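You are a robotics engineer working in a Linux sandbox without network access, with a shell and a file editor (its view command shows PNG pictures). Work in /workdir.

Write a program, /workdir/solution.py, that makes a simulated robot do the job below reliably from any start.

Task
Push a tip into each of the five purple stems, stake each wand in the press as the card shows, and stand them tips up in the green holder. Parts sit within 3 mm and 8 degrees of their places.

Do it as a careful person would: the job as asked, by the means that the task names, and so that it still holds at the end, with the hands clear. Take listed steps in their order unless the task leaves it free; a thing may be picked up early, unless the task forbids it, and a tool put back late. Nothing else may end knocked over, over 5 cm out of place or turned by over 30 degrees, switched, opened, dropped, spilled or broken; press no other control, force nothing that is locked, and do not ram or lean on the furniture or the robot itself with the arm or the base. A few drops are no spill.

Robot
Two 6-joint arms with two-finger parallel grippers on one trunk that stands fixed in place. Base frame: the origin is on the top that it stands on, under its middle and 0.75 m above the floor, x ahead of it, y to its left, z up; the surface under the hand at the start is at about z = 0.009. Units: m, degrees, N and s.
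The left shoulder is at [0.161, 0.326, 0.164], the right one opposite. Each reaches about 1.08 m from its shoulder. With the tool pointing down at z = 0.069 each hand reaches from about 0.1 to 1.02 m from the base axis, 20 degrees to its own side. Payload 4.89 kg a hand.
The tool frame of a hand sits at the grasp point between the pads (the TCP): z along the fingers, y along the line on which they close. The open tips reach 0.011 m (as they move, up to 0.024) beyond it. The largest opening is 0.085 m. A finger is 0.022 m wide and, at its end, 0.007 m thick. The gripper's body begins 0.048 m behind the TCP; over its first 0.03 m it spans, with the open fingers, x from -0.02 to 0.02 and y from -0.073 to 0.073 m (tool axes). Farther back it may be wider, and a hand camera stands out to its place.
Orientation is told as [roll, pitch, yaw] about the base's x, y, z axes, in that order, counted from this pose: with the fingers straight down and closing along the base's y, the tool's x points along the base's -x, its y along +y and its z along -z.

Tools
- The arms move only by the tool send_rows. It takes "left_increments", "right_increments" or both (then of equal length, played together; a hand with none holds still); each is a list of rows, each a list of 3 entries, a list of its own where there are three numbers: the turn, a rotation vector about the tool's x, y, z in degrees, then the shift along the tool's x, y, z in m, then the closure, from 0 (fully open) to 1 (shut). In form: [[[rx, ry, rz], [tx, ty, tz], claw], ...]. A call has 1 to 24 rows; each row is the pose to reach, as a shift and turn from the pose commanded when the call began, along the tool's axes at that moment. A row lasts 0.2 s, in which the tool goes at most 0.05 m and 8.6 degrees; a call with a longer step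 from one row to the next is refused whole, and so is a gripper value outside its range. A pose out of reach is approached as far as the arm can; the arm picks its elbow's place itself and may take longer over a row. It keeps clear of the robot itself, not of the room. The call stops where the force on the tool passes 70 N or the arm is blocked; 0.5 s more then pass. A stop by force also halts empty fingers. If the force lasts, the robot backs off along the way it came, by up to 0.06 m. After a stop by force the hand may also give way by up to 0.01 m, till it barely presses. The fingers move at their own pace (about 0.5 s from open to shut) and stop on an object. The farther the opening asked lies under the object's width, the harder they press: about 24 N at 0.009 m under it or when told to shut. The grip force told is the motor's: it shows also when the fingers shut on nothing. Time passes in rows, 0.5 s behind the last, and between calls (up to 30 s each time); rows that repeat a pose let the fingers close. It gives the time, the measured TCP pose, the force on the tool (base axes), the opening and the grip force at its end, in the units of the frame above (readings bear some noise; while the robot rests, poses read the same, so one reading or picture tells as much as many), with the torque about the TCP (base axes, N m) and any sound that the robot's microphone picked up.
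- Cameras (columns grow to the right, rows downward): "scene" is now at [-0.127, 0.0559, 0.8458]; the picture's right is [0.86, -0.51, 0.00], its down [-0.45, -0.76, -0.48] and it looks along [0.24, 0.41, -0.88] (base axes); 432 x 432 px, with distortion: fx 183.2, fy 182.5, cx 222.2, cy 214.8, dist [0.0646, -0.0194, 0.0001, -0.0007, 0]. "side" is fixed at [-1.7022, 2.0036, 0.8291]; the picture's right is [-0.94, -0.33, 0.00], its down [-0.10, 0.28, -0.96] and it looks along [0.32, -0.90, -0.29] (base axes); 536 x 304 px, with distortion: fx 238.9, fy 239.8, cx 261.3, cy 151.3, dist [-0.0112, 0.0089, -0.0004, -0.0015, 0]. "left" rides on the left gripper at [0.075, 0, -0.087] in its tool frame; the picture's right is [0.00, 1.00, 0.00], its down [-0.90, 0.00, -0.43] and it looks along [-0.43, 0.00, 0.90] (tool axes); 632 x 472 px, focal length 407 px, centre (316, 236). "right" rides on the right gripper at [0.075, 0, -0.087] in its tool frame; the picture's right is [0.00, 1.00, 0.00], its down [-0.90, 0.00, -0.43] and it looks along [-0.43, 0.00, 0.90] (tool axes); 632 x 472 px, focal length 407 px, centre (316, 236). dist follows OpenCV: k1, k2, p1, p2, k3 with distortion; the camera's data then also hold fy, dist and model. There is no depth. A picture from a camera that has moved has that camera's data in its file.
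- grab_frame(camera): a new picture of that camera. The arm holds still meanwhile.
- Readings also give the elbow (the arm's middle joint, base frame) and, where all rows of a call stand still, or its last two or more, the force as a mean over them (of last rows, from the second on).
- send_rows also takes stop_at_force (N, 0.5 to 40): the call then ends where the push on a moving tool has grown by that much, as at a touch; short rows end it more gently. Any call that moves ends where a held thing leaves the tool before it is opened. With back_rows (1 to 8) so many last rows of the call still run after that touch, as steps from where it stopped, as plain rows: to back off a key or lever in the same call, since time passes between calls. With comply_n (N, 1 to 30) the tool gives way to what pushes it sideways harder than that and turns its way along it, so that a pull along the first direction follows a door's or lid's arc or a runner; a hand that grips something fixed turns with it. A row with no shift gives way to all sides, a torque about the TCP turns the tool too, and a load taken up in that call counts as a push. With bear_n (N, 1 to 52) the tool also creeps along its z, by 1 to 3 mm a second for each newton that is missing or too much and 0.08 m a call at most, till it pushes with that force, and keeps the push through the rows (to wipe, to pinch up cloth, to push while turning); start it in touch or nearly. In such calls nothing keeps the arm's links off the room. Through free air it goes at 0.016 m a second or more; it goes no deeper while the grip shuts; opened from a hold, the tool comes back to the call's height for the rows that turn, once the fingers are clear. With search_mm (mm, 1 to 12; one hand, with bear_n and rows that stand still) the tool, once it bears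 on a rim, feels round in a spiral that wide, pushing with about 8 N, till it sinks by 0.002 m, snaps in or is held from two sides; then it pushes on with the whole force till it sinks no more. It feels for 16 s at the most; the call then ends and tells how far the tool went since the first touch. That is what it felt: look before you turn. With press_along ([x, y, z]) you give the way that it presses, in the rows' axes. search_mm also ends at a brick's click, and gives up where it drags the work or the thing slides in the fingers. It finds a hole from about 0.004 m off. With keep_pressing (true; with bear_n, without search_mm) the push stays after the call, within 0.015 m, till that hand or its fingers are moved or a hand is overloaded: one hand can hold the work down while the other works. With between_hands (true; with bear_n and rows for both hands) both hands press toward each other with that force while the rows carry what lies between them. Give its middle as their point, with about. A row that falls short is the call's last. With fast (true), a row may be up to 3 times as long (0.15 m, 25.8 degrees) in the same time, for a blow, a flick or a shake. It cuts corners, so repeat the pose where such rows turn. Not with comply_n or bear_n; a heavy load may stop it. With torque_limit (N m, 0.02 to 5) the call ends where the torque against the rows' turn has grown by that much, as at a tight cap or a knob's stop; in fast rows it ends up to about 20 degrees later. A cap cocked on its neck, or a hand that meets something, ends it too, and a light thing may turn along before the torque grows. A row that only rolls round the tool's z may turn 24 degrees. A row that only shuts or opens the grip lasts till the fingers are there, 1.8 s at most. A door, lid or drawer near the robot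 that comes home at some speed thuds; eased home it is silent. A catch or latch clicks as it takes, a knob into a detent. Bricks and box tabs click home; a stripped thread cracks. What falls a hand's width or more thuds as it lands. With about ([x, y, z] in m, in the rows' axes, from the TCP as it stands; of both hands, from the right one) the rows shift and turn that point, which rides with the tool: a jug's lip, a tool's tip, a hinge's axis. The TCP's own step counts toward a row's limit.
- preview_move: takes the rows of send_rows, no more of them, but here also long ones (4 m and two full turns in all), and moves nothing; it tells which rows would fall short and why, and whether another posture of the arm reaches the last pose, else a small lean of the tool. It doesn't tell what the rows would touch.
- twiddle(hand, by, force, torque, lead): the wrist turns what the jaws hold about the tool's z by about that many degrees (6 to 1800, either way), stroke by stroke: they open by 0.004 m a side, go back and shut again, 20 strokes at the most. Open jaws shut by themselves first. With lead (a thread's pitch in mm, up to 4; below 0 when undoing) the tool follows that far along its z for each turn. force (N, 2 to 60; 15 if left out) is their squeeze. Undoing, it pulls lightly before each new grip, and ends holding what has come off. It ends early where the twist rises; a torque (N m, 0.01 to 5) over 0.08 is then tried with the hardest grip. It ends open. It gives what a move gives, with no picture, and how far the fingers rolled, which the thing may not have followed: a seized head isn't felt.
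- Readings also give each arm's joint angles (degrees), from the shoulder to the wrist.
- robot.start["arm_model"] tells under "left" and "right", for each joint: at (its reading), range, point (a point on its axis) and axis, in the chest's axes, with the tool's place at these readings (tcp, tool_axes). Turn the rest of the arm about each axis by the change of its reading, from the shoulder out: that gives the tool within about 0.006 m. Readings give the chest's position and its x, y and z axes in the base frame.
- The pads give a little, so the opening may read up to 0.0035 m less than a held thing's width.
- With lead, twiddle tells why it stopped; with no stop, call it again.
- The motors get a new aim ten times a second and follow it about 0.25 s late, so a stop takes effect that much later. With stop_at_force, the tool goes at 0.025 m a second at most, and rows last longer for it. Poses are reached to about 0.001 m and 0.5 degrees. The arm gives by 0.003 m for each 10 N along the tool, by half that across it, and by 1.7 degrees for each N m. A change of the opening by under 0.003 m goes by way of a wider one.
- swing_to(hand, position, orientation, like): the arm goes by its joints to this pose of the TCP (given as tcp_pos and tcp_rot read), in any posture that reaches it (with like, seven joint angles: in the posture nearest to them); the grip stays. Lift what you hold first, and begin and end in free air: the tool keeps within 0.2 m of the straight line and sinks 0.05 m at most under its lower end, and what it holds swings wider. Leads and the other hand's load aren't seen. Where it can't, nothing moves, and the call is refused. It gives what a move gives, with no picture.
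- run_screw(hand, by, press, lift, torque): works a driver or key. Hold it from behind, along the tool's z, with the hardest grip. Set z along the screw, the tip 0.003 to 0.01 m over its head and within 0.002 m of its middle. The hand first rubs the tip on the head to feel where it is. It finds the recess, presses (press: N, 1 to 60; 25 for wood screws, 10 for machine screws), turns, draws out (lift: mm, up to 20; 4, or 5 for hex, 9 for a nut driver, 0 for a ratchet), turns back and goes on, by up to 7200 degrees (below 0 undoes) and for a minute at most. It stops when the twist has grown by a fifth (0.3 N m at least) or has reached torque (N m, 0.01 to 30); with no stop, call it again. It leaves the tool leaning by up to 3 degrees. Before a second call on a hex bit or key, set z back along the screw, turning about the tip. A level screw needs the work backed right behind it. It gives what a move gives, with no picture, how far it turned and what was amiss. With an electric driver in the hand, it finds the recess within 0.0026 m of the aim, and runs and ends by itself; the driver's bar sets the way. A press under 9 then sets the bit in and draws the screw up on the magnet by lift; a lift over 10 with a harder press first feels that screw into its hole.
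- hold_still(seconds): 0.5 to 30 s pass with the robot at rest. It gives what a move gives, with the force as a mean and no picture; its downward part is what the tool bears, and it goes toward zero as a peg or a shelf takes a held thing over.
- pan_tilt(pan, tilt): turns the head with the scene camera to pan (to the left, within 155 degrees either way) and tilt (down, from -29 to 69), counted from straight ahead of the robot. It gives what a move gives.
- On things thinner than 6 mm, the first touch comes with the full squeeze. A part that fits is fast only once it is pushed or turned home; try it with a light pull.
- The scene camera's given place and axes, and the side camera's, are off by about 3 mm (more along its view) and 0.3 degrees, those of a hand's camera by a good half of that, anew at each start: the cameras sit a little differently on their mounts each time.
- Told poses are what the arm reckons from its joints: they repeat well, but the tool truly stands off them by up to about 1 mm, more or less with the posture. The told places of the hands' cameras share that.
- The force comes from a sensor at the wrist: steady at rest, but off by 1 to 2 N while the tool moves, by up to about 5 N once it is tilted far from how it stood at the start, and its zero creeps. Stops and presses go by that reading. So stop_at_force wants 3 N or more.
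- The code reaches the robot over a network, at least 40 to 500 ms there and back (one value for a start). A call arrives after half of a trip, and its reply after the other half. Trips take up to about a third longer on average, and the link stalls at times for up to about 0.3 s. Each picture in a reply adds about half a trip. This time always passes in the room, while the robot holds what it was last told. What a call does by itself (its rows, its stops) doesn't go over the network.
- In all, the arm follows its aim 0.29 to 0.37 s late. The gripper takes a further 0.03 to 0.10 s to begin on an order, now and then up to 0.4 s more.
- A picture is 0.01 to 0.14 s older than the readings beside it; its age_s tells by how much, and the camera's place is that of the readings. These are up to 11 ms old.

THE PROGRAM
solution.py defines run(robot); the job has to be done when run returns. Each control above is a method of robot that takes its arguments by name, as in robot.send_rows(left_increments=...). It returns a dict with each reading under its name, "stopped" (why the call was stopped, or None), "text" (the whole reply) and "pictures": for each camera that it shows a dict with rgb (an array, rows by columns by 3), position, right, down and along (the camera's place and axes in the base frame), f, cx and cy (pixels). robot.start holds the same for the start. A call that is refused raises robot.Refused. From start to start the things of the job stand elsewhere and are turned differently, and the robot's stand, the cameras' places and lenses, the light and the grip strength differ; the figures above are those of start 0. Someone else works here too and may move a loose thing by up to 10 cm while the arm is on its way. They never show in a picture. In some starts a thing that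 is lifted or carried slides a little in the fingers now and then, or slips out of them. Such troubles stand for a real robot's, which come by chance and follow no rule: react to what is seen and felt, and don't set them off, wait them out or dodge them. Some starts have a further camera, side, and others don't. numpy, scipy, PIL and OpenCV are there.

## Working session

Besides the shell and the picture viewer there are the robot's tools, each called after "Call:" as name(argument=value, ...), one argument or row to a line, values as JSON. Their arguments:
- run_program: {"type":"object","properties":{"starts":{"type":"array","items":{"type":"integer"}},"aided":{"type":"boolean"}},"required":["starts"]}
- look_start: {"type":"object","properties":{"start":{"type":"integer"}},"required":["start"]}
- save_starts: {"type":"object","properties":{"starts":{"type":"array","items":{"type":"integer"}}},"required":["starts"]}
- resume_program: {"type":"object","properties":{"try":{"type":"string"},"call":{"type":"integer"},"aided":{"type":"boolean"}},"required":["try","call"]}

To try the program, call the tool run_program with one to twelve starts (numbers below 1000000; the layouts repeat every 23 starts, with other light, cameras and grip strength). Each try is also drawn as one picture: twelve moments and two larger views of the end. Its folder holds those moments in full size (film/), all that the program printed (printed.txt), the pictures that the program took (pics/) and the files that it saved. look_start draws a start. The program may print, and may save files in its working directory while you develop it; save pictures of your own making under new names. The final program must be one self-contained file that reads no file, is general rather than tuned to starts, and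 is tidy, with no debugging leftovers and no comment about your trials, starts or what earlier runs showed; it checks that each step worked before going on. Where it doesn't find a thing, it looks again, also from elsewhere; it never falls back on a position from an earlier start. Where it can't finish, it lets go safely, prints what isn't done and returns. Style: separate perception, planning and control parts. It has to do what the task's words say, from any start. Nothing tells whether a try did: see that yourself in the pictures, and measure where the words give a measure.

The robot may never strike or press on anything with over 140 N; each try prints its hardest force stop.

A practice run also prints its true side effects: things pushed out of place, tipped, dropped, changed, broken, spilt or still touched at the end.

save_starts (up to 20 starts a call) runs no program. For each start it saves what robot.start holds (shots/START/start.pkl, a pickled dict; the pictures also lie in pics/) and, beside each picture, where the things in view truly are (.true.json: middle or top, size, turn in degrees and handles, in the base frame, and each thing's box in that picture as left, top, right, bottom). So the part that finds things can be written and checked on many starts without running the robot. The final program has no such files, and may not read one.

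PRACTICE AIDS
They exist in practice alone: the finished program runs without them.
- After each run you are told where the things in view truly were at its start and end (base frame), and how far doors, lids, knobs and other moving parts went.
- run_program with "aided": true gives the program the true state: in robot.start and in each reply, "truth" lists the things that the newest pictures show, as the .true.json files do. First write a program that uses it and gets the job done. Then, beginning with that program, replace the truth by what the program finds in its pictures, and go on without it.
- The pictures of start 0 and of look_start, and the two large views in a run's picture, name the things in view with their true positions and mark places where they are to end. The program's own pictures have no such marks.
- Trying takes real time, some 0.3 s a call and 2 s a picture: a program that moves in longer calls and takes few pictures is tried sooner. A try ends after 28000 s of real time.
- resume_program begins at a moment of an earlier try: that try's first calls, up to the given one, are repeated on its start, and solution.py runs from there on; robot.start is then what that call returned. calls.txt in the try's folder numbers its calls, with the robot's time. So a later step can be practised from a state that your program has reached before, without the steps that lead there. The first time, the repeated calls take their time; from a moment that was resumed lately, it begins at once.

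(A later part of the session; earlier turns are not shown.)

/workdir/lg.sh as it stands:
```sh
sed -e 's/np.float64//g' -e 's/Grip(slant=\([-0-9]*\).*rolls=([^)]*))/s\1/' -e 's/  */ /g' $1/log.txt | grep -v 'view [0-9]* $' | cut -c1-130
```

Call:
run_program(
  starts=[2,5,8,9,7,3],
  aided=true,
)

```text
start 2: the program ran to its end; ended at 913 s after 402 calls; force stops 0; side effects: none; picture: runs/039_start2/film.png
truly, at the start (base frame, m): purple stem middle [0.33, 0.285, 0.027], turned -170.0 degrees; purple stem middle [0.314, 0.306, 0.009], turned -72.0 degrees; purple stem middle [0.267, 0.454, 0.027], turned 0.0 degrees; purple stem middle [0.154, 0.337, 0.009], turned 107.0 degrees; purple stem middle [0.36, 0.492, 0.009], turned 178.0 degrees; batch press air lever middle [0.486, -0.13, 0.044], turned to 0.0 degrees (shut 90.0, open 0.0); staking card middle [0.575, 0.294, 0.12], turned -90.0 degrees; second light switch rocker middle [0.686, 0.337, 0.443], turned to 7.0 degrees (shut -7.0, open 7.0); light switch rocker middle [0.686, 0.364, 0.443], turned to 7.0 degrees (shut -7.0, open 7.0); batch press trigger middle [0.213, 0.073, 0.035], slid to -0.0 (shut 0.0, open 0.003)
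truly, at the end (base frame, m): purple stem middle [0.31, -0.215, 0.038], turned 177.0 degrees; purple stem middle [0.268, -0.215, 0.038], turned 166.0 degrees; purple stem middle [0.353, -0.215, 0.038], turned -102.0 degrees; purple stem middle [0.154, 0.337, 0.009], turned 107.0 degrees; purple stem middle [0.226, -0.215, 0.038], turned 163.0 degrees; doe foot tip middle [0.353, -0.215, 0.073], turned -17.0 degrees; doe foot tip middle [0.31, -0.215, 0.073], turned 48.0 degrees; doe foot tip middle [0.268, -0.215, 0.073], turned -9.0 degrees; doe foot tip middle [0.226, -0.215, 0.073], turned 28.0 degrees; batch press air lever middle [0.486, -0.13, 0.044], turned to 0.0 degrees (shut 90.0, open 0.0); batch press trigger middle [0.213, 0.073, 0.035], slid to -0.0 (shut 0.0, open 0.003)
truly, parts that move: batch press air lever turns from 90 (shut) to 0 (open) degrees: 0 at the start, 0 to 0 on the way, 0 at the end; second light switch rocker turns from -7 (shut) to 7 (open) degrees: 7 at the start, 7 to 7 on the way, 7 at the end; light switch rocker turns from -7 (shut) to 7 (open) degrees: 7 at the start, 7 to 7 on the way, 7 at the end; batch press trigger slides from 0 (shut) to 3 (open) mm: -0 at the start, -0 to 2.9 on the way, -0 at the end; right staking pin slides from 0 (shut) to 6 (open) mm: -0 at the start, -0 to 4.9 on the way, -0 at the end; left staking pin slides from 0 (shut) to 6 (open) mm: -0 at the start, -0 to 4.9 on the way, -0 at the end
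Setback: no grip reaches a stem.
Setback: no grip reaches a stem.
Setback: no grip reaches a stem.
Setback: no grip reaches a stem.
Setback: no grip reaches a stem.
Setback: no grip reaches a stem.
Setback: no grip reaches a stem.
Setback: the part has slid in the fingers.
Not done: of five stems, 1 lack a tip, 1 aren't staked and 1 don't stand in the green holder.

start 5: the program ran to its end; ended at 1030 s after 469 calls; force stops 0; side effects: none; picture: runs/039_start5/film.png
truly, at the start (base frame, m): purple stem middle [0.443, 0.454, 0.027], turned 11.0 degrees; purple stem middle [0.225, 0.316, 0.027], turned 94.0 degrees; purple stem middle [0.484, 0.321, 0.027], turned -90.0 degrees; purple stem middle [0.331, 0.258, 0.027], turned -59.0 degrees; purple stem middle [0.444, 0.32, 0.027], turned 72.0 degrees; batch press trigger middle [0.213, 0.073, 0.035], slid to -0.0 (shut 0.0, open 0.003); batch press air lever middle [0.486, -0.13, 0.044], turned to 0.0 degrees (shut 90.0, open 0.0); staking card middle [0.594, 0.295, 0.12], turned -90.0 degrees; second light switch rocker middle [0.686, 0.337, 0.443], turned to 7.0 degrees (shut -7.0, open 7.0)
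truly, at the end (base frame, m): purple stem middle [0.394, -0.215, 0.038], turned 21.0 degrees; purple stem middle [0.31, -0.215, 0.038], turned 37.0 degrees; purple stem middle [0.268, -0.215, 0.038], turned -124.0 degrees; purple stem middle [0.352, -0.215, 0.038], turned 165.0 degrees; purple stem middle [0.226, -0.214, 0.038], turned 22.0 degrees; doe foot tip middle [0.394, -0.215, 0.073], turned -54.0 degrees; doe foot tip middle [0.352, -0.215, 0.073], turned -47.0 degrees; doe foot tip middle [0.31, -0.215, 0.073], turned 3.0 degrees; doe foot tip middle [0.268, -0.215, 0.073], turned 25.0 degrees; doe foot tip middle [0.226, -0.214, 0.073], turned 26.0 degrees; batch press air lever middle [0.486, -0.13, 0.044], turned to 0.0 degrees (shut 90.0, open 0.0); batch press trigger middle [0.213, 0.073, 0.035], slid to -0.0 (shut 0.0, open 0.003)
truly, parts that move: batch press trigger slides from 0 (shut) to 3 (open) mm: -0 at the start, -0 to 2.8 on the way, -0 at the end; batch press air lever turns from 90 (shut) to 0 (open) degrees: 0 at the start, 0 to 0 on the way, 0 at the end; second light switch rocker turns from -7 (shut) to 7 (open) degrees: 7 at the start, 7 to 7 on the way, 7 at the end; light switch rocker turns from -7 (shut) to 7 (open) degrees: 7 at the start, 7 to 7 on the way, 7 at the end; right staking pin slides from 0 (shut) to 6 (open) mm: -0 at the start, -0 to 4.9 on the way, -0 at the end; left staking pin slides from 0 (shut) to 6 (open) mm: -0 at the start, -0 to 4.9 on the way, -0 at the end
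Setback: the cap doesn't go into the hole.
Setback: a stem isn't where it should be.
All five wands are staked and stand in the green holder.

start 8: the program ran to its end; ended at 1047 s after 479 calls; force stops 0; side effects: none; picture: runs/039_start8/film.png
truly, at the start (base frame, m): purple stem middle [0.198, 0.873, 0.027], turned 96.0 degrees; purple stem middle [0.151, 0.692, 0.027], turned -111.0 degrees; purple stem middle [0.157, 0.863, 0.027], turned 15.0 degrees; doe foot tip middle [0.226, 0.825, 0.028], turned 90.0 degrees; doe foot tip middle [0.268, 0.825, 0.028], turned 90.0 degrees; doe foot tip middle [0.31, 0.825, 0.028], turned 90.0 degrees; doe foot tip middle [0.352, 0.825, 0.028], turned 90.0 degrees; doe foot tip middle [0.394, 0.825, 0.028], turned 90.0 degrees; batch press air lever middle [0.486, 0.27, 0.044], turned to 0.0 degrees (shut 90.0, open 0.0)
truly, at the end (base frame, m): purple stem middle [0.227, 0.185, 0.038], turned -57.0 degrees; purple stem middle [0.394, 0.185, 0.038], turned -22.0 degrees; purple stem middle [0.352, 0.185, 0.038], turned 95.0 degrees; purple stem middle [0.31, 0.186, 0.038], turned 104.0 degrees; purple stem middle [0.269, 0.185, 0.038], turned -113.0 degrees; doe foot tip middle [0.394, 0.185, 0.073], turned -96.0 degrees; doe foot tip middle [0.352, 0.185, 0.073], turned -51.0 degrees; doe foot tip middle [0.31, 0.186, 0.073], turned -3.0 degrees; doe foot tip middle [0.269, 0.185, 0.073], turned -14.0 degrees; doe foot tip middle [0.227, 0.185, 0.073], turned -37.0 degrees; batch press air lever middle [0.486, 0.27, 0.044], turned to 0.0 degrees (shut 90.0, open 0.0); batch press trigger middle [0.213, 0.473, 0.035], slid to -0.0 (shut 0.0, open 0.003)
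truly, parts that move: batch press air lever turns from 90 (shut) to 0 (open) degrees: 0 at the start, 0 to 0 on the way, 0 at the end; batch press trigger slides from 0 (shut) to 3 (open) mm: -0 at the start, -0 to 2.7 on the way, -0 at the end; left staking pin slides from 0 (shut) to 6 (open) mm: -0 at the start, -0 to 4.9 on the way, -0 at the end; second light switch rocker turns from -7 (shut) to 7 (open) degrees: 7 at the start, 7 to 7 on the way, 7 at the end; light switch rocker turns from -7 (shut) to 7 (open) degrees: 7 at the start, 7 to 7 on the way, 7 at the end; right staking pin slides from 0 (shut) to 6 (open) mm: -0 at the start, -0 to 4.9 on the way, -0 at the end
Setback: the part has slid in the fingers.
Setback: the part has slid in the fingers.
All five wands are staked and stand in the green holder.

start 9: the program ran to its end; ended at 917 s after 450 calls; force stops 0; side effects: none; picture: runs/039_start9/film.png
truly, at the start (base frame, m): purple stem middle [0.358, 0.639, 0.027], turned -144.0 degrees; purple stem middle [0.448, 0.78, 0.027], turned -158.0 degrees; doe foot tip middle [0.352, 0.775, 0.028], turned 90.0 degrees; doe foot tip middle [0.394, 0.775, 0.028], turned 90.0 degrees; batch press air lever middle [0.486, 0.22, 0.044], turned to 0.0 degrees (shut 90.0, open 0.0); staking card middle [0.606, 0.628, 0.12], turned -91.0 degrees; second light switch rocker middle [0.686, 0.687, 0.443], turned to 7.0 degrees (shut -7.0, open 7.0); light switch rocker middle [0.686, 0.714, 0.443], turned to 7.0 degrees (shut -7.0, open 7.0)
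truly, at the end (base frame, m): purple stem middle [0.352, 0.135, 0.038], turned 92.0 degrees; purple stem middle [0.227, 0.134, 0.038], turned -92.0 degrees; purple stem middle [0.269, 0.135, 0.038], turned -22.0 degrees; purple stem middle [0.31, 0.134, 0.038], turned 176.0 degrees; purple stem middle [0.394, 0.135, 0.038], turned 0.0 degrees; doe foot tip middle [0.394, 0.135, 0.073], turned -2.0 degrees; doe foot tip middle [0.352, 0.135, 0.073], turned -50.0 degrees; doe foot tip middle [0.31, 0.134, 0.073], turned 47.0 degrees; doe foot tip middle [0.269, 0.135, 0.073], turned -20.0 degrees; doe foot tip middle [0.226, 0.134, 0.073], turned -18.0 degrees; batch press air lever middle [0.486, 0.22, 0.044], turned to 0.0 degrees (shut 90.0, open 0.0); batch press trigger middle [0.213, 0.423, 0.035], slid to -0.0 (shut 0.0, open 0.003)
truly, parts that move: batch press air lever turns from 90 (shut) to 0 (open) degrees: 0 at the start, 0 to 0 on the way, 0 at the end; second light switch rocker turns from -7 (shut) to 7 (open) degrees: 7 at the start, 7 to 7 on the way, 7 at the end; light switch rocker turns from -7 (shut) to 7 (open) degrees: 7 at the start, 7 to 7 on the way, 7 at the end; right staking pin slides from 0 (shut) to 6 (open) mm: -0 at the start, -0 to 6 on the way, -0 at the end; batch press trigger slides from 0 (shut) to 3 (open) mm: -0 at the start, -0 to 2.8 on the way, -0 at the end; left staking pin slides from 0 (shut) to 6 (open) mm: -0 at the start, -0 to 6 on the way, -0 at the end
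Setback: the part has slid in the fingers.
All five wands are staked and stand in the green holder.

start 7: the program ran to its end; ended at 2460 s after 917 calls; force stops 0; side effects: none; picture: runs/039_start7/film.png
truly, at the start (base frame, m): purple stem middle [0.341, 0.767, 0.027], turned 75.0 degrees; purple stem middle [0.167, 0.585, 0.027], turned -52.0 degrees; purple stem middle [0.369, 0.625, 0.027], turned 92.0 degrees; purple stem middle [0.447, 0.626, 0.027], turned 137.0 degrees; purple stem middle [0.387, 0.582, 0.027], turned 159.0 degrees; doe foot tip middle [0.226, 0.725, 0.028], turned 90.0 degrees; doe foot tip middle [0.268, 0.725, 0.028], turned 90.0 degrees; doe foot tip middle [0.31, 0.725, 0.028], turned 90.0 degrees; doe foot tip middle [0.352, 0.725, 0.028], turned 90.0 degrees; doe foot tip middle [0.394, 0.725, 0.028], turned 90.0 degrees; batch press air lever middle [0.486, 0.17, 0.044], turned to 0.0 degrees (shut 90.0, open 0.0)
truly, at the end (base frame, m): purple stem middle [0.268, 0.085, 0.038], turned -5.0 degrees; purple stem middle [0.31, 0.086, 0.038], turned 176.0 degrees; purple stem middle [0.394, 0.655, 0.038], turned 90.0 degrees; purple stem middle [0.232, 0.409, 0.019], turned 180.0 degrees; purple stem middle [0.227, 0.085, 0.038], turned 57.0 degrees; doe foot tip middle [0.31, 0.085, 0.073], turned -29.0 degrees; doe foot tip middle [0.268, 0.085, 0.073], turned 7.0 degrees; doe foot tip middle [0.227, 0.085, 0.073], turned -26.0 degrees; batch press air lever middle [0.486, 0.17, 0.044], turned to 0.0 degrees (shut 90.0, open 0.0); batch press trigger middle [0.213, 0.373, 0.035], slid to -0.0 (shut 0.0, open 0.003)
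truly, parts that move: batch press air lever turns from 90 (shut) to 0 (open) degrees: 0 at the start, 0 to 0 on the way, 0 at the end; batch press trigger slides from 0 (shut) to 3 (open) mm: -0 at the start, -0 to 2.7 on the way, -0 at the end; second light switch rocker turns from -7 (shut) to 7 (open) degrees: 7 at the start, 7 to 7 on the way, 7 at the end; light switch rocker turns from -7 (shut) to 7 (open) degrees: 7 at the start, 7 to 7 on the way, 7 at the end; right staking pin slides from 0 (shut) to 6 (open) mm: -0 at the start, -0 to 6 on the way, -0 at the end; left staking pin slides from 0 (shut) to 6 (open) mm: -0 at the start, -0 to 6 on the way, -0 at the end
Setback: the part slipped out of the fingers.
Setback: no tip is within reach.
Setback: no tip is within reach.
Setback: no tip is within reach.
Setback: no tip is within reach.
Setback: no tip is within reach.
Setback: no tip is within reach.
Setback: no tip is within reach.
Setback: a stem isn't where it should be.
Setback: a stem isn't where it should be.
Setback: no grip reaches a stem.
Setback: no grip reaches a stem.
Setback: no grip reaches a stem.
Setback: no grip reaches a stem.
Setback: no grip reaches a stem.
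Not done: of five stems, 1 lack a tip, 1 aren't staked and 2 don't stand in the green holder.

start 3: the program ran to its end; ended at 862 s after 403 calls; force stops 0; side effects: none; picture: runs/039_start3/film.png
truly, at the start (base frame, m): purple stem middle [0.167, 0.729, 0.027], turned 151.0 degrees; purple stem middle [0.152, 0.78, 0.027], turned -61.0 degrees; purple stem middle [0.369, 0.833, 0.027], turned -158.0 degrees; purple stem middle [0.202, 0.738, 0.027], turned -96.0 degrees; doe foot tip middle [0.226, 0.775, 0.028], turned 90.0 degrees; doe foot tip middle [0.268, 0.775, 0.028], turned 90.0 degrees; doe foot tip middle [0.31, 0.775, 0.028], turned 90.0 degrees; batch press air lever middle [0.486, 0.22, 0.044], turned to 0.0 degrees (shut 90.0, open 0.0)
truly, at the end (base frame, m): purple stem middle [0.268, 0.135, 0.038], turned 37.0 degrees; purple stem middle [0.352, 0.135, 0.038], turned -79.0 degrees; purple stem middle [0.394, 0.135, 0.038], turned -174.0 degrees; purple stem middle [0.31, 0.135, 0.038], turned 106.0 degrees; purple stem middle [0.226, 0.135, 0.038], turned 130.0 degrees; doe foot tip middle [0.394, 0.135, 0.073], turned -2.0 degrees; doe foot tip middle [0.352, 0.135, 0.073], turned -9.0 degrees; doe foot tip middle [0.31, 0.135, 0.073], turned 25.0 degrees; doe foot tip middle [0.268, 0.135, 0.073], turned 21.0 degrees; doe foot tip middle [0.226, 0.135, 0.073], turned -9.0 degrees; batch press air lever middle [0.486, 0.22, 0.044], turned to 0.0 degrees (shut 90.0, open 0.0); batch press trigger middle [0.213, 0.423, 0.035], slid to -0.0 (shut 0.0, open 0.003)
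truly, parts that move: batch press air lever turns from 90 (shut) to 0 (open) degrees: 0 at the start, 0 to 0 on the way, 0 at the end; light switch rocker turns from -7 (shut) to 7 (open) degrees: 7 at the start, 7 to 7 on the way, 7 at the end; second light switch rocker turns from -7 (shut) to 7 (open) degrees: 7 at the start, 7 to 7 on the way, 7 at the end; right staking pin slides from 0 (shut) to 6 (open) mm: -0 at the start, -0 to 4.9 on the way, -0 at the end; batch press trigger slides from 0 (shut) to 3 (open) mm: -0 at the start, -0 to 2.8 on the way, -0 at the end; left staking pin slides from 0 (shut) to 6 (open) mm: -0 at the start, -0 to 4.9 on the way, -0 at the end
Setback: the part has slid in the fingers.
All five wands are staked and stand in the green holder.
```

```bash
cd /workdir; ./lg.sh runs/039_start7 | grep -v ' line \| gap ' | head -150
```

```text
 46.1 calibrated [ 0.2496 0.655 -0.0005] 0.96 [ 0.59 -0.78 0.27]
 46.1 calibrated [ 0.2497 0.6549 -0.0005] 0.96 [ 0.47 -0.99 0.29]
 46.1 stem? [ 0.3407 0.7669 -0.0005] [0. 0. 1.] 0.97 [1. 1. 1. 1. 1.]
 46.1 stem? [ 0.3687 0.6248 -0.0001] [0. 0. 1.] 0.94 [1. 0.8 0.8 1. 1. ]
 46.1 stem? [ 0.4467 0.626 -0. ] [0. 0. 1.] 1.0 [1. 1. 1. 0. 1.]
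 46.1 stem? [ 0.3868 0.5819 -0.0001] [0. 0. 1.] 0.98 [1. 1. 0.2 1. 1. ]
 46.1 stem? [ 0.1667 0.5849 -0.0001] [0. 0. 1.] 0.96 [0. 0. 0.4 1. 1. ]
 46.1 pick [-0.083 0.215 0. ] [0. 0. 1.] s15@36+1 -> [-0.024 0.285 0.012] 1.09
 56.9 refit [-0.01 -0.42 0. ] [1. 1. 1.] 36
 68.0 view 27 TRUE held off [0.5 0.5 0.3] tilt 0/0
 68.0 held 1.16 1.16 [0. 0. 0.] 0.0
 68.0 shift yellow [ 0. -0.61 -0. ] 0.5
 73.3 down False [-0.33 -0.15 0.29] [-0.4 0.7 -0.6]
 76.6 refit [-0.46 -0.24 -0. ] [1. 1. 1.] 31
 76.6 pick [0.197 0.256 0. ] [0. 0. 1.] s0@36+0 -> [0.018 0.285 0.012] 0.11
 81.8 refit [-0.26 -0.44 0. ] [0.96 1. 1. ] 51
 92.7 view 40 TRUE held off [ 0.5 0.6 -0.3] tilt 0/0
 92.7 held 0.59 0.59 [0. 0. 0.] 0.0
 92.7 shift yellow [ 0.15 -0.12 -0.01] 0.9
 98.0 down False [-0.04 -0.12 -0.14] [-0.3 0. -0.1]
 101.3 refit [ 0.05 0. -0. ] [1. 1. 1.] 45
 101.3 pick [0.091 0.397 0. ] [0. 0. 1.] s0@36+0 -> [0.06 0.285 0.012] 0.07
 105.5 refit [-0. -0.11 0. ] [0.94 1. 1. ] 51
 116.9 view 53 TRUE held off [ 0.4 -0. 0.7] tilt 0/0
 116.9 held 0.85 0.85 [0. 0. 0.] 0.0
 116.9 shift yellow [ 0.1 -0.37 -0. ] 0.88
 122.1 down False [-0.29 -0.12 -0.12] [ 0.2 -0.2 -0.1]
 125.5 refit [-0.19 -0.49 -0. ] [1. 1. 1.] 45
 125.5 pick [0.137 0.212 0. ] [0. 0. 1.] s0@36+0 -> [0.102 0.285 0.012] 0.04
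 129.5 refit [-0.37 -0.27 0. ] [1. 1. 1.] 50
 140.9 view 66 TRUE held off [ 0.2 0.1 -1.8] tilt 0/0
 140.9 held 1.95 0.57 [ 0.5 -0.1 1.9] 1.6
 140.9 shift yellow [-0.26 -0.53 -0. ] 0.86
 147.7 down False [ 0.36 -0.03 1.16] [-0.2 -0.6 2.5]
 151.0 refit [ 0.39 -0.39 -0. ] [1. 1. 1.] 45
 151.0 pick [0.119 0.255 0. ] [0. 0. 1.] s0@36+0 -> [0.144 0.285 0.012] 0.03
 154.5 refit [ 0.12 -0.02 0. ] [1. 1. 1.] 52
 164.0 view 79 TRUE held off [ 0.1 -0.1 0.4] tilt 0/0
 164.0 held 1.0 1.0 [0. 0. 0.] 0.0
 164.0 shift yellow [ 0.11 -0.55 -0. ] 0.85
 169.2 down False [-0.12 0.08 0.21] [0.4 0. 0.1]
 172.6 refit [ 0.1 -0.54 -0. ] [1. 1. 1.] 45
 172.6 pick [-0.024 0.355 0.014] [0. 0. 1.] s0@13+0 -> [-0.024 0.285 0.059] 0.07
 189.3 view 93 TRUE held off [0.4 0.1 0.5] tilt 0/0
 189.3 refit [0.43 0.34 0. ] [1. 1. 1.] 43
 193.5 view 96 TRUE held off [0.4 0.1 0. ] tilt 0/0
 197.7 down False [-0.12 0.29 0.7 ] [ 0.4 -0.2 1.7]
 200.6 home False [-0.22 0.59 -3.5 ] [0.5 0. 2.9] heard: snap
 204.0 pick [0.018 0.355 0.014] [0. 0. 1.] s0@13+0 -> [0.018 0.285 0.059] 0.07
 218.4 view 109 TRUE held off [0.2 0. 0.5] tilt 0/0
 218.4 refit [0.29 0.35 0. ] [1. 1. 1.] 45
 222.6 view 112 TRUE held off [-0.3 -0.4 0.1] tilt 0/0
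 226.8 down False [-0.2 -0.15 0.7 ] [ 0.3 -0.5 1.6]
 229.8 home False [ 0. 0.35 -4.2 ] [ 0.6 -0.3 2.6] heard: snap
 233.2 pick [0.06 0.355 0.014] [0. 0. 1.] s0@13+0 -> [0.06 0.285 0.059] 0.06
 247.9 view 125 TRUE held off [-0.1 0. 0.7] tilt 0/0
 247.9 refit [0.16 0.31 0. ] [1. 1. 1.] 44
 258.1 view 131 TRUE held off [0.5 0.3 0.6] tilt 0/0
 262.5 down False [-0.23 0.28 0.5 ] [ 0.5 -0.1 1.8]
 265.5 home False [-0.63 0.28 -4.3 ] [0.7 0. 2.8] heard: snap
 268.8 pick [0.102 0.355 0.014] [0. 0. 1.] s0@13+0 -> [0.102 0.285 0.059] 0.06
 283.0 STOP stopped in row 10 (left hand): the held thing left the tool; the commanded pose is now the measured one [ 0.5 0. -0.4]
 283.0 PRINT Setback: the part slipped out of the fingers.
 304.6 stem? [0.3935 0.6547 0.0101] [0. 0. 1.] 1.0 [1. 0.9 0.9]
 304.6 stem? [0.3518 0.6547 0.0101] [0. 0. 1.] 1.0 [1. 0.7 0.8]
 304.6 stem? [0.3091 0.6549 0.0101] [0. 0. 1.] 0.99 [0.7 0.9 0.7]
 304.6 stem? [0.2274 0.6563 0.0304] [-0.54 -0.24 -0.81] 0.54 [ 1. -0. 0.7]
 304.6 stem? [0.2679 0.6555 0.0107] [-0.03 -0. 1. ] 0.88 [0.5 0.7 0.7]
 304.6 ends [(2.95), (2.32)]
 304.6 tip? [0.3798 0.6879 0.001 ] [0.94 0.33 0.1 ] 0.96
 304.6 pick [0.144 0.355 0.014] [0. 0. 1.] s0@13+0 -> [0.102 0.285 0.059] 0.06
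 325.6 view 161 TRUE held off [0.8 0.7 0.4] tilt 0/0
 325.6 refit [0.21 0.57 0. ] [1. 1. 1.] 44
 329.8 view 164 TRUE held off [ 1.1 -0.1 0.5] tilt 0/0
 334.0 down False [-0.11 -0.1 0.8 ] [ 0.2 -0.1 1.9]
 336.9 home False [-0.41 -0.1 -4. ] [ 0.5 -0.2 2.8] heard: snap
 340.3 PRINT Setback: no tip is within reach.
 356.6 stem? [0.3936 0.6548 0.01 ] [0. 0. 1.] 0.98 [1. 0.8 1. ]
 356.6 stem? [0.3522 0.6554 0.0101] [0. 0. 1.] 0.98 [0.7 0.7 0.8]
 356.6 stem? [0.3094 0.6551 0.0101] [0. 0. 1.] 0.99 [0.7 0.7 0.8]
 356.6 stem? [0.2249 0.6553 0.01 ] [0. 0. 1.] 1.0 [0. 0.7 0.8]
 356.6 stem? [0.2674 0.6556 0.01 ] [0. 0. 1.] 0.99 [-0.2 0.7 0.8]
 356.6 ends [(2.49), (3.03)]
 356.6 tip? [0.3796 0.6882 0.0014] [0.95 0.31 0.08] 0.86
 356.6 PRINT Setback: no tip is within reach.
 373.0 stem? [0.3936 0.6545 0.0102] [0. 0. 1.] 0.95 [1. 0.9 0.8]
 373.0 stem? [0.3521 0.6549 0.0103] [0. 0. 1.] 1.0 [0.3 0.8 0.9]
 373.0 stem? [0.3094 0.6546 0.0103] [0. 0. 1.] 1.0 [0.7 0.7 0.8]
 373.0 stem? [0.2677 0.655 0.0103] [0. 0. 1.] 0.91 [0.3 0.1 0.6]
 373.0 ends [(2.23), (2.75)]
 373.0 tip? [0.3796 0.6876 0.0027] [0.95 0.32 0.03] 0.84
 373.0 PRINT Setback: no tip is within reach.
 406.6 stem? [0.3937 0.6548 0.0103] [0. 0. 1.] 1.0 [1. 0.8 0.9]
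 406.6 stem? [0.2363 0.6591 0.0288] [-0.94 -0.35 0. ] 0.43 [0.5 0. 0.1]
 406.6 stem? [0.2275 0.6583 0.0192] [-0.58 -0.81 0. ] 0.42 [-0.2 0.7 0. ]
 406.6 stem? [0.2675 0.6553 0.0102] [0. 0. 1.] 0.92 [0.7 0.7 0.7]
 406.6 stem? [0.3094 0.6549 0.0102] [0. 0. 1.] 0.94 [0.7 0.7 0.4]
 406.6 stem? [0.2251 0.6551 0.0102] [0. 0. 1.] 0.91 [0.4 0.7 0.7]
 406.6 stem? [0.3521 0.6552 0.0102] [0. 0. 1.] 1.0 [0.8 0.8 0.7]
 406.6 ends [(3.02), (2.21)]
 406.6 tip? [0.3801 0.6882 0.0029] [0.95 0.32 0.02] 0.91
 406.6 PRINT Setback: no tip is within reach.
 433.6 stem? [0.3934 0.6547 0.0102] [0. 0. 1.] 0.93 [1. 0.8 0.9]
 433.6 stem? [0.2674 0.6556 0.0102] [0. 0. 1.] 0.93 [0.7 0.7 0.7]
 433.6 stem? [0.3519 0.6551 0.0101] [0. 0. 1.] 0.99 [0.8 0.9 0.7]
 433.6 stem? [0.2339 0.6612 0.034 ] [-0.66 -0.45 -0.6 ] 0.62 [0.9 0. 1. ]
 433.6 stem? [0.3091 0.655 0.0101] [0. 0. 1.] 0.99 [0.8 0.9 0.7]
 433.6 ends [(2.91), (2.42)]
 433.6 tip? [0.3805 0.6879 0.0004] [ 0.95 0.28 -0.14] 0.92
 460.7 stem? [0.3934 0.6546 0.0102] [0. 0. 1.] 0.99 [0.8 1. 0.8]
 460.7 stem? [0.3127 0.6604 0.0272] [-0.48 -0.72 -0.51] 0.52 [0.9 0.1 0.3]
 460.7 stem? [0.3521 0.655 0.0102] [0. 0. 1.] 1.0 [0. 0.9 0.7]
 460.7 ends [(2.76), (2.47)]
 460.7 tip? [0.3798 0.6878 0.002 ] [0.92 0.36 0.14] 0.96
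 460.7 PRINT Setback: no tip is within reach.
 486.9 stem? [0.3937 0.6546 0.0102] [0. 0. 1.] 1.0 [1. 0.8 1. ]
 486.9 stem? [0.3093 0.6549 0.0101] [0. 0. 1.] 0.99 [0.7 0.8 0.8]
 486.9 stem? [0.3521 0.6551 0.0101] [0. 0. 1.] 0.99 [0.6 0.8 0.8]
 486.9 stem? [0.2363 0.6497 0.029 ] [-0.91 0.42 0. ] 0.58 [ 0.1 -0.4 0.7]
 486.9 stem? [0.2309 0.6524 0.0361] [-0.37 0.14 -0.92] 0.44 [-0.5 -0.2 0.2]
 486.9 stem? [0.2673 0.6554 0.0099] [0. 0. 1.] 0.94 [ 0.6 -0. 0.7]
 486.9 stem? [0.2249 0.655 0.0101] [0. 0. 1.] 0.94 [0. 0.8 0.7]
 486.9 ends [(2.92), (2.26)]
 486.9 tip? [0.3801 0.6879 0.0026] [0.95 0.32 0.03] 0.83
 486.9 PRINT Setback: no tip is within reach.
 506.0 stem? [0.3937 0.6547 0.01 ] [0. 0. 1.] 0.99 [1. 0.8 1. ]
 506.0 stem? [0.3522 0.6552 0.0101] [0. 0. 1.] 0.98 [0.7 0.8 0.9]
 506.0 stem? [0.3094 0.6549 0.0101] [0. 0. 1.] 0.99 [0.7 0.8 0.8]
 506.0 stem? [0.2675 0.6554 0.01 ] [0. 0. 1.] 0.99 [-0.1 0.7 0.8]
 506.0 stem? [0.225 0.655 0.01 ] [0. 0. 1.] 0.99 [0. 0.6 0.7]
 506.0 ends [(2.35), (2.79)]
 506.0 tip? [0.3798 0.6879 0.0017] [0.95 0.32 0.03] 0.87
 506.0 PRINT Setback: no tip is within reach.
 523.5 stem? [0.3937 0.6546 0.0102] [0. 0. 1.] 0.91 [1. 0.8 0.7]
 523.5 stem? [0.3096 0.6548 0.0103] [0. 0. 1.] 1.0 [0.6 0.7 0.8]
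 523.5 stem? [0.3523 0.6551 0.0103] [0. 0. 1.] 1.0 [0.3 0.8 0.9]
 523.5 stem? [0.2677 0.6552 0.0102] [0. 0. 1.] 1.0 [0.3 0.1 0.6]
 523.5 ends [(2.16), (2.83)]
 523.5 tip? [0.3803 0.688 0.0022] [0.95 0.31 0. ] 0.87
 523.5 pick [0.103 0.285 0.011] [0. 0. 1.] s65@20+3C -> [-0.054 0.015 0.047] 1.31
 536.5 refit [ 0.54 -1.02 0. ] [0.98 1. 1. ] 40
 551.6 view 238 TRUE held off [ 0.5 -0.7 0.6] tilt 90/90
 551.6 held 0.68 0.68 [0. 0. 0.] 0.0
 551.6 shift press [-0.01 0.5 0. ] 1.0
 554.3 view 240 TRUE held off [0.6 0.2 1.1] tilt 90/90
 554.3 held 0.76 0.76 [0. 0. 0.] 0.0
 559.2 down False [-0.44 0.18 0.7 ] [ 1.2 0.9 -0.2]
 562.1 stop False [ 0.07 -0.32 -0.03] [-2.9 1.1 -0.1]
 565.5 refit [-0.06 2.6 0. ] [0.93 0.82 1. ] 105
 565.5 shift press [0.03 0.34 0. ] 0.85
```

```bash
cd /workdir && for s in 2 5 8 9 3; do echo == $s; ./lg.sh runs/039_start$s | grep -v 'no grip' | grep -B7 -A5 'PRINT Setback'; done
```

```text
== 2
 811.3 strike True [-0.87 0.35 -2.93] [-0.5 -1.4 2. ] heard: click
 811.3 view 359 batch=0.0028 right=0.0049 left =0.0049
 813.9 pick [-0.052 0.013 0.046] [1. 0.03 0. ] s50@14+0C -> [ 0.102 -0.285 0.016] 1.61
 817.9 refit [-0.53 1.57 0. ] [0.85 0.56 1. ] 102
 823.2 gap 0.0184 [-0.1 0.24 -0.42] 27.7
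 833.2 view 370 TRUE held off [-0.1 -0.7 1.3] tilt 1/0
 833.2 held 2.92 1.18 [2.1 0.1 5.2] 15.4
 833.2 PRINT Setback: the part has slid in the fingers.
 841.3 STOP None [ 0.2 -0.4 0.6] [ 0.0526605 -0.0580443 -0.01287399] ['left hand out of reach, approached as far as the arm can: r
 872.5 stem? [0.1197 0.1294 0.0004] [0. 0. 1.] 0.99 [0.8 0.9 1. ]
 872.5 pick [-0.13 0.06 0. ] [0. 0. 1.] s0@36+0 -> [ 0.102 -0.285 0.012] 0.17
 877.8 refit [-0.27 0.31 0. ] [0.9 0.91 1. ] 42
 883.0 gap 0.0052 [ 0.04 -0.6 0.13] 25.8
== 5
 287.4 down True [-1.34 -1.56 5.76] [ 0.3 -0.1 0.6]
 289.5 line [-0.19 0.81 -0.11]
 291.6 line [ 0.14 -0.82 -0. ]
 293.6 line [-0.16 0.28 -0.3 ]
 295.6 down True [ 1.26 -2.46 5.76] [ 0.1 -0.1 1.2]
 297.7 line [-0.29 -0.21 0.49]
 299.8 down True [2.94 0.11 5.86] [ 0.6 -0.8 0.6]
 299.8 PRINT Setback: the cap doesn't go into the hole.
 337.9 stem? [0.1243 0.2014 0.0001] [0. 0. 1.] 0.99 [1. 1. 1.]
 337.9 pick [-0.125 0.131 0. ] [0. 0. 1.] s-15@36+1 -> [-0.024 0.285 0.012] 0.55
 343.6 refit [0.17 0.08 0. ] [0.99 1. 1. ] 68
 349.1 gap 0.0056 [ 0.13 -0.57 0.19] 23.3
 356.6 view 154 TRUE held off [ 0.5 -0.4 -0.2] tilt 0/0
--
 781.8 down False [-0.17 -0.17 -0.44] [-0.4 -1.6 -1.5]
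 785.5 refit [ 0.52 -0.1 0. ] [1. 1. 1.] 33
 785.5 pick [0.018 0.285 0.011] [0. 0. 1.] s65@20+3C -> [-0.054 0.015 0.047] 1.35
 796.8 refit [-0.12 2. 0. ] [0.24 0.08 1. ] 41
 800.1 refit [0. 0. 0.] [0. 1. 1.] 2
 803.0 refit [-1. 0.96 0. ] [0.18 0.06 1. ] 40
 806.0 refit [-1.41 1.47 0. ] [0.12 0.03 1. ] 58
 806.0 PRINT Setback: a stem isn't where it should be.
 830.1 stem? [0.269 0.3551 0.0143] [-0.31 -0.03 0.95] 0.92 [0.9 0.9 1. ]
 830.1 stem? [0.2262 0.3553 0.0104] [0. 0. 1.] 0.93 [0.7 0.8 0.8]
 830.1 pick [0.019 0.285 0.014] [-0.31 -0.03 0.95] s65@20+3C -> [-0.054 0.015 0.047] 0.79
 840.2 refit [ 0.06 -0.38 0. ] [0.96 1. 1. ] 49
 845.7 gap 0.0183 [ 0.46 -0.36 -0.19] 24.4
== 8
 759.8 strike True [ 1.19 0.16 -3.28] [ 0.1 -0.8 3.8] heard: click
 759.8 view 361 batch=0.0026 right=0.0049 left =0.0049
 762.4 pick [-0.051 0.015 0.046] [ 1. -0. 0.] s55@15+1C -> [ 0.102 -0.285 0.015] 1.54
 766.6 refit [-0.25 -2.45 0. ] [0.86 0.94 1. ] 100
 772.1 gap 0.0184 [ 1.77 -0.07 -0.89] 26.5
 785.2 view 372 TRUE held off [-0.5 0.3 0.2] tilt 2/0
 785.2 held 2.07 0.94 [1.3 0.7 7.6] 15.1
 785.2 PRINT Setback: the part has slid in the fingers.
 825.4 stem? [0.1219 0.6103 0.0004] [0. 0. 1.] 0.95 [0.9 0.9 1. ]
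 825.4 pick [-0.128 0.14 0. ] [0. 0. 1.] s-15@36+1 -> [ 0.102 -0.285 0.012] 0.65
 833.5 refit [0.21 0.1 0. ] [0.97 1. 1. ] 60
 839.0 gap 0.0056 [ 1.43 0. -0.22] 25.0
 852.5 view 395 TRUE held off [ 0.1 -0.1 -0.4] tilt 0/0
--
 937.6 strike True [ 1.26 0.06 -3.28] [-1.2 -0.3 3.7] heard: click
 937.6 view 435 batch=0.0026 right=0.0049 left =0.0049
 940.2 pick [-0.051 0.014 0.046] [ 1. -0. 0.] s45@14-1C -> [ 0.144 -0.285 0.016] 1.64
 944.6 refit [-0.2 -0.4 0. ] [0.71 0.6 1. ] 93
 950.0 gap 0.0184 [ 1.3 -0.31 -0.12] 26.9
 961.0 view 446 TRUE held off [0.4 0.2 0.3] tilt 3/0
 961.0 held 2.41 1.13 [-1.3 0.6 5.2] 4.2
 961.0 PRINT Setback: the part has slid in the fingers.
 998.5 stem? [0.1209 0.6131 0.0001] [0. 0. 1.] 0.94 [-0. 0.9 0.6]
 998.5 pick [-0.129 0.143 -0. ] [0. 0. 1.] s15@36+1 -> [ 0.144 -0.285 0.012] 0.59
1003.5 refit [-0.17 0.78 0. ] [0.96 1. 1. ] 27
1009.1 gap 0.0056 [ 1.14 -0.52 -0.13] 25.4
1023.0 view 468 TRUE held off [-0.1 0.5 0.3] tilt 0/0
== 9
 810.7 strike True [ 0.18 -0.46 -2.81] [-1.1 -0.3 1.8] heard: click
 810.7 view 405 batch=0.0027 right=0.0049 left =0.0049
 813.1 pick [-0.052 0.013 0.046] [1. 0.03 0. ] s45@14-1C -> [ 0.144 -0.285 0.016] 1.67
 817.3 refit [-0.86 2.41 0. ] [0.77 0.56 1. ] 95
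 822.4 gap 0.0185 [ 0.21 -0.75 -0.65] 22.1
 833.1 view 416 TRUE held off [0.8 0.8 1.6] tilt 1/0
 833.1 held 2.33 1.28 [ 2.8 -0.2 4.3] 14.2
 833.1 PRINT Setback: the part has slid in the fingers.
 871.9 stem? [0.1191 0.6185 0. ] [0. 0. 1.] 0.96 [0.9 0.9 0.6]
 871.9 pick [-0.13 0.199 0.001] [0. 0. 1.] s15@36+1 -> [ 0.144 -0.285 0.012] 0.59
 877.0 refit [ 0.22 -0.4 0. ] [1. 1. 1.] 26
 882.0 gap 0.0053 [-0.11 -1.37 0.37] 20.6
 895.6 view 439 TRUE held off [ 0.3 -0.2 -0.1] tilt 0/0
== 3
 751.8 strike True [-1.4 0.25 -2.85] [-0.1 -0.4 3.4] heard: click
 751.8 view 358 batch=0.0026 right=0.0049 left =0.0049
 754.4 pick [-0.051 0.018 0.046] [ 1. -0.04 0. ] s45@14-1C -> [ 0.144 -0.285 0.016] 1.63
 758.9 refit [-1.29 -2.27 0. ] [0.71 0.53 1. ] 103
 764.3 gap 0.0185 [-1.32 0.32 0.11] 42.2
 775.3 view 369 TRUE held off [0.4 1. 1.4] tilt 1/0
 775.3 held 2.67 0.97 [3.4 0.1 3.4] 14.4
 775.3 PRINT Setback: the part has slid in the fingers.
 815.4 stem? [0.119 0.6194 0.0002] [0. 0. 1.] 0.99 [0.9 0.9 0.6]
 815.4 pick [-0.131 0.2 0. ] [0. 0. 1.] s15@36+1 -> [ 0.144 -0.285 0.012] 0.59
 820.8 refit [-0.36 -0.35 0. ] [1. 1. 1.] 28
 826.2 gap 0.0053 [-1.24 0.25 0.07] 39.7
 840.1 view 392 TRUE held off [ 0.8 -0.2 -0.3] tilt 0/0
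```

```bash
cd /workdir && ./lg.sh runs/039_start5 | awk '$1>245 && $1<302' ; echo; ./lg.sh runs/039_start5 | awk '$1>700 && $1<800' | grep -v line; echo; ./lg.sh runs/039_start7 | awk '$1>565' | grep -v 'stem?\| line \|ends' | head -120
```

```text
 245.9 line [0.1 0.06 0.3 ]
 247.9 down True [-1.04 -0.76 5.46] [-0.1 -0.2 1. ]
 250.0 line [-0.66 0.06 0.2 ]
 252.0 line [ 0.54 0.26 -0. ]
 254.1 down True [-0.44 -1.26 5.86] [-0.2 0. 0.4]
 256.2 line [-0.63 0.46 0.4 ]
 258.3 line [ 0.17 -0.24 -0.6 ]
 260.4 down True [ 0.46 -0.36 5.46] [ 0. -0.5 0.8]
 262.5 line [ 0.04 0.84 -0. ]
 264.5 line [-0.06 0.04 0.4 ]
 266.6 down True [1.16 2.04 5.86] [-0.1 -0.2 -0.1]
 268.7 line [-0.16 0.24 0.2 ]
 270.9 down True [-1.14 1.84 5.06] [ 0.3 -0.4 0.8]
 272.9 line [-0.86 0.56 -0.4 ]
 275.0 line [ 0.84 -0.44 0.6 ]
 277.1 line [ 0.54 -0.14 -0.4 ]
 279.2 down True [-2.24 0.34 5.56] [-0.1 0. 0.9]
 281.3 line [-0.66 0.78 0.2 ]
 283.4 line [ 0.54 -0.32 0.1 ]
 285.4 line [ 0.24 -0.42 -0.3 ]
 287.4 down True [-1.34 -1.56 5.76] [ 0.3 -0.1 0.6]
 289.5 line [-0.19 0.81 -0.11]
 291.6 line [ 0.14 -0.82 -0. ]
 293.6 line [-0.16 0.28 -0.3 ]
 295.6 down True [ 1.26 -2.46 5.76] [ 0.1 -0.1 1.2]
 297.7 line [-0.29 -0.21 0.49]
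 299.8 down True [2.94 0.11 5.86] [ 0.6 -0.8 0.6]
 299.8 PRINT Setback: the cap doesn't go into the hole.

 701.1 refit [ 0.24 -0.22 0. ] [1. 1. 1.] 35
 701.1 pick [0.06 0.285 0.011] [0. 0. 1.] s65@20+3C -> [-0.054 0.015 0.047] 1.35
 709.9 refit [ 0.58 -0.5 0. ] [0.95 0.83 1. ] 42
 715.4 gap 0.0177 [ 0.05 -0.1 0.32] 24.8
 728.5 view 334 TRUE held off [-0. -0.1 -0. ] tilt 90/90
 728.5 held 0.88 0.88 [0. 0. 0.] 0.0
 728.5 shift press [-0.11 0.19 0. ] 1.0
 731.5 view 336 TRUE held off [-0. -0.5 0.1] tilt 90/90
 731.5 held 0.68 0.68 [0. 0. 0.] 0.0
 736.7 down False [0.15 0.18 0.32] [-0.1 -1.2 0. ]
 739.6 stop False [0.22 0.13 0.27] [-2.8 -1.7 -0.4]
 743.1 refit [-0.12 2.49 0. ] [0.9 0.77 1. ] 107
 743.1 shift press [-0.35 0.38 0. ] 1.0
 743.1 at stop [ 0.22 2.11 -0. ] 2.0
 751.9 strike True [-0.1 0.04 -2.84] [-0.2 -0.6 1.7] heard: click
 751.9 view 346 batch=0.0026 right=0.0049 left =0.0049
 754.6 pick [-0.051 0.017 0.046] [ 1. -0.04 0. ] s55@15+1C -> [ 0.06 -0.285 0.015] 1.59
 759.0 refit [-0.07 -1.3 0. ] [0.81 0.53 1. ] 104
 764.5 gap 0.0183 [ 0.42 0.12 -0.24] 25.2
 777.0 view 357 TRUE held off [0.4 0.3 0.6] tilt 0/0
 777.0 held 1.33 1.33 [0. 0. 0.] 0.0
 777.0 shift green [ 0.5 -0.28 -0. ] 0.83
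 781.8 down False [-0.17 -0.17 -0.44] [-0.4 -1.6 -1.5]
 785.5 refit [ 0.52 -0.1 0. ] [1. 1. 1.] 33
 785.5 pick [0.018 0.285 0.011] [0. 0. 1.] s65@20+3C -> [-0.054 0.015 0.047] 1.35
 796.8 refit [-0.12 2. 0. ] [0.24 0.08 1. ] 41

 565.5 refit [-0.06 2.6 0. ] [0.93 0.82 1. ] 105
 565.5 shift press [0.03 0.34 0. ] 0.85
 565.5 at stop [-0.09 2.26 -0. ] 2.1
 574.1 strike True [-0.04 -0.05 -2.59] [1.1 0.9 1.8] heard: click
 574.1 view 250 batch=0.0027 right=0.0049 left =0.0049
 576.5 pick [-0.051 0.018 0.046] [ 1. -0.04 0. ] s60@20+4C -> [-0.024 -0.285 0.012] 1.08
 580.5 refit [-0.19 -0.52 0. ] [0.88 0.72 1. ] 104
 585.7 gap 0.0182 [ 0.42 -0.18 -0.53] 24.6
 597.7 view 261 TRUE held off [ 0.8 -0.5 0. ] tilt 0/0
 597.7 held 0.78 0.78 [0. 0. 0.] 0.0
 597.7 shift green [0. 0. 0.] 0.0
 602.8 down False [-0.3 -0.07 0.32] [ 1.7 1.4 -0.2]
 606.1 refit [-0.27 -0.01 -0. ] [0.97 1. 1. ] 34
 606.1 pick [0.06 0.285 0.011] [0. 0. 1.] s65@20+3C -> [-0.054 0.015 0.047] 1.32
 614.6 refit [ 0.24 -0.98 0. ] [0.95 0.83 1. ] 42
 619.6 gap 0.0182 [-0.37 0.32 -0.03] 24.7
 629.5 view 276 TRUE held off [-0.1 -0.2 1.6] tilt 90/90
 629.5 held 0.59 0.59 [0. 0. 0.] 0.0
 629.5 shift press [0.18 0.55 0. ] 1.0
 632.2 view 278 TRUE held off [ 0.3 -0.5 1.8] tilt 90/90
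 632.2 held 0.72 0.72 [0. 0. 0.] 0.0
 639.0 down False [ 0.59 -0.04 0.39] [1.2 0.7 0.2]
 641.6 stop False [ 0.12 -0.4 -0.2 ] [-2.8 0.6 0.2]
 645.4 refit [-0.1 1.79 0. ] [0.97 1. 1. ] 105
 645.4 shift press [-0.04 0.54 0. ] 0.85
 645.4 at stop [-0.06 1.25 -0. ] 0.6
 653.8 strike True [-0.19 -0.15 -2.49] [1. 0.6 2. ] heard: click
 653.8 view 289 batch=0.0027 right=0.0049 left =0.0049
 656.2 pick [-0.051 0.017 0.046] [ 1. -0.01 0. ] s60@20+4C -> [ 0.018 -0.285 0.012] 1.03
 660.1 refit [-0.13 -1.87 0. ] [0.88 0.71 1. ] 102
 665.1 gap 0.0182 [-0.11 -0.36 -0.63] 24.7
 677.0 view 300 TRUE held off [ 1.5 0.1 -0.1] tilt 0/0
 677.0 held 0.81 0.81 [0. 0. 0.] 0.0
 677.0 shift green [-0.75 -0.06 0. ] 0.71
 682.0 down False [ 0.16 -0.07 -0.23] [ 1.1 1.7 -0.8]
 685.4 refit [-0.75 -0.15 -0. ] [1. 1. 1.] 34
 685.4 pick [0.018 0.285 0.011] [0. 0. 1.] s65@20+3C -> [-0.054 0.015 0.047] 1.32
 693.8 refit [ 0.23 -0.9 0. ] [0.83 0.83 1. ] 42
 698.8 gap 0.0179 [-0.53 -0.49 -0.13] 24.8
 708.5 view 315 TRUE held off [ 0.3 -0.6 1. ] tilt 90/90
 708.5 held 0.57 0.57 [0. 0. 0.] 0.0
 708.5 shift press [0.22 0.49 0. ] 1.0
 711.2 view 317 TRUE held off [ 0.6 -0.7 0.8] tilt 90/90
 711.2 held 0.61 0.61 [0. 0. 0.] 0.0
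 718.0 down False [ 0.42 -0. -0.21] [1.5 0.7 0.2]
 720.6 stop False [-0.01 -0.3 -0.6 ] [-3. 1.1 0.1]
 724.6 refit [-0.47 -0.67 0. ] [0.96 0.97 1. ] 105
 724.6 shift press [-0.06 0.21 0. ] 1.0
 724.6 at stop [-0.41 -0.88 -0. ] 0.3
 732.7 strike True [ 0.05 -0.65 -2.49] [0.8 0.9 1.9] heard: click
 732.7 view 328 batch=0.0026 right=0.006 left =0.006
 735.0 pick [-0.051 0.014 0.046] [1. 0.01 0. ] s60@20+4C -> [ 0.06 -0.285 0.012] 1.07
 738.9 refit [0. 0. 0.] [0. 0. 1.] 104
 741.3 refit [0. 0. 0.] [0. 0. 1.] 101
 744.0 refit [0. 0. 0.] [0. 0. 1.] 101
 746.6 refit [0. 0. 0.] [0. 0. 1.] 88
 749.3 refit [0. 0. 0.] [0. 0. 1.] 119
 749.3 PRINT Setback: a stem isn't where it should be.
1276.5 pick [-0.021 0.058 0.015] [ 0.65 -0.21 0.73] s-35@57-4n -> [-0.13 0.205 0.011] 1.97
1306.5 refit [0. 0. 0.] [0. 0. 1.] 66
1309.0 refit [-2.68 2.42 0. ] [0. 0. 1.] 62
1311.7 refit [0. 0. 0.] [0. 0. 1.] 62
1314.2 refit [0. 0. 0.] [0. 0. 1.] 54
1316.9 refit [-3.01 0.46 0. ] [0. 0. 1.] 54
1316.9 PRINT Setback: a stem isn't where it should be.
1354.4 PRINT Setback: no grip reaches a stem.
1970.8 PRINT Setback: no grip reaches a stem.
2082.7 PRINT Setback: no grip reaches a stem.
2174.6 PRINT Setback: no grip reaches a stem.
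2320.8 PRINT Setback: no grip reaches a stem.
2366.3 pick [-0.024 0.285 0.011] [0. 0. 1.] s65@20+3C -> [-0.054 0.015 0.047] 1.39
2374.9 refit [ 0.94 -0.7 0. ] [1. 1. 1.] 40
2379.8 gap 0.0182 [ 0.23 -0.44 1.37] 24.7
2389.3 view 882 TRUE held off [0.4 0.1 1. ] tilt 90/90
2389.3 held 0.63 0.63 [0. 0. 0.] 0.0
2389.3 shift press [0.02 0.24 0. ] 1.0
2392.0 view 884 TRUE held off [ 0.4 -0.2 0.8] tilt 90/90
2392.0 held 0.76 0.76 [0. 0. 0.] 0.0
2397.2 down False [-0.34 -0.09 -0.12] [1.6 1. 0.4]
2400.2 stop False [ 0.13 -0.39 -0.67] [-1.1 1.2 0.2]
2403.6 refit [-0.09 -0.15 0. ] [0.92 0.81 1. ] 104
2403.6 shift press [-0.03 0.51 0. ] 1.0
2403.6 at stop [-0.06 -0.66 -0. ] 0.6
2412.4 strike True [-0.44 -0.35 -2.49] [1.6 1.2 2.6] heard: click
2412.4 view 894 batch=0.0026 right=0.0049 left =0.0049
2414.8 pick [-0.051 0.015 0.046] [1. 0.01 0. ] s60@20+4C -> [ 0.06 -0.285 0.012] 1.0
2418.6 refit [ 0.19 -0.21 0. ] [0.83 0.62 1. ] 102
2423.6 gap 0.0182 [-0.34 -0.26 -0.23] 25.1
2434.7 view 905 TRUE held off [ 0.5 -0.5 -0.2] tilt 1/0
2434.7 held 0.8 0.8 [0. 0. 0.] 0.0
2434.7 shift green [-0.6 -0.04 0. ] 0.76
2442.0 down False [ 0.35 0.25 -0.09] [ 1.9 2.5 -0.8]
2446.0 refit [-0.58 -0.04 -0. ] [1. 1. 1.] 33
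2459.4 PRINT Not done: of five stems, 1 lack a tip, 1 aren't staked and 2 don't stand in the green holder.
```

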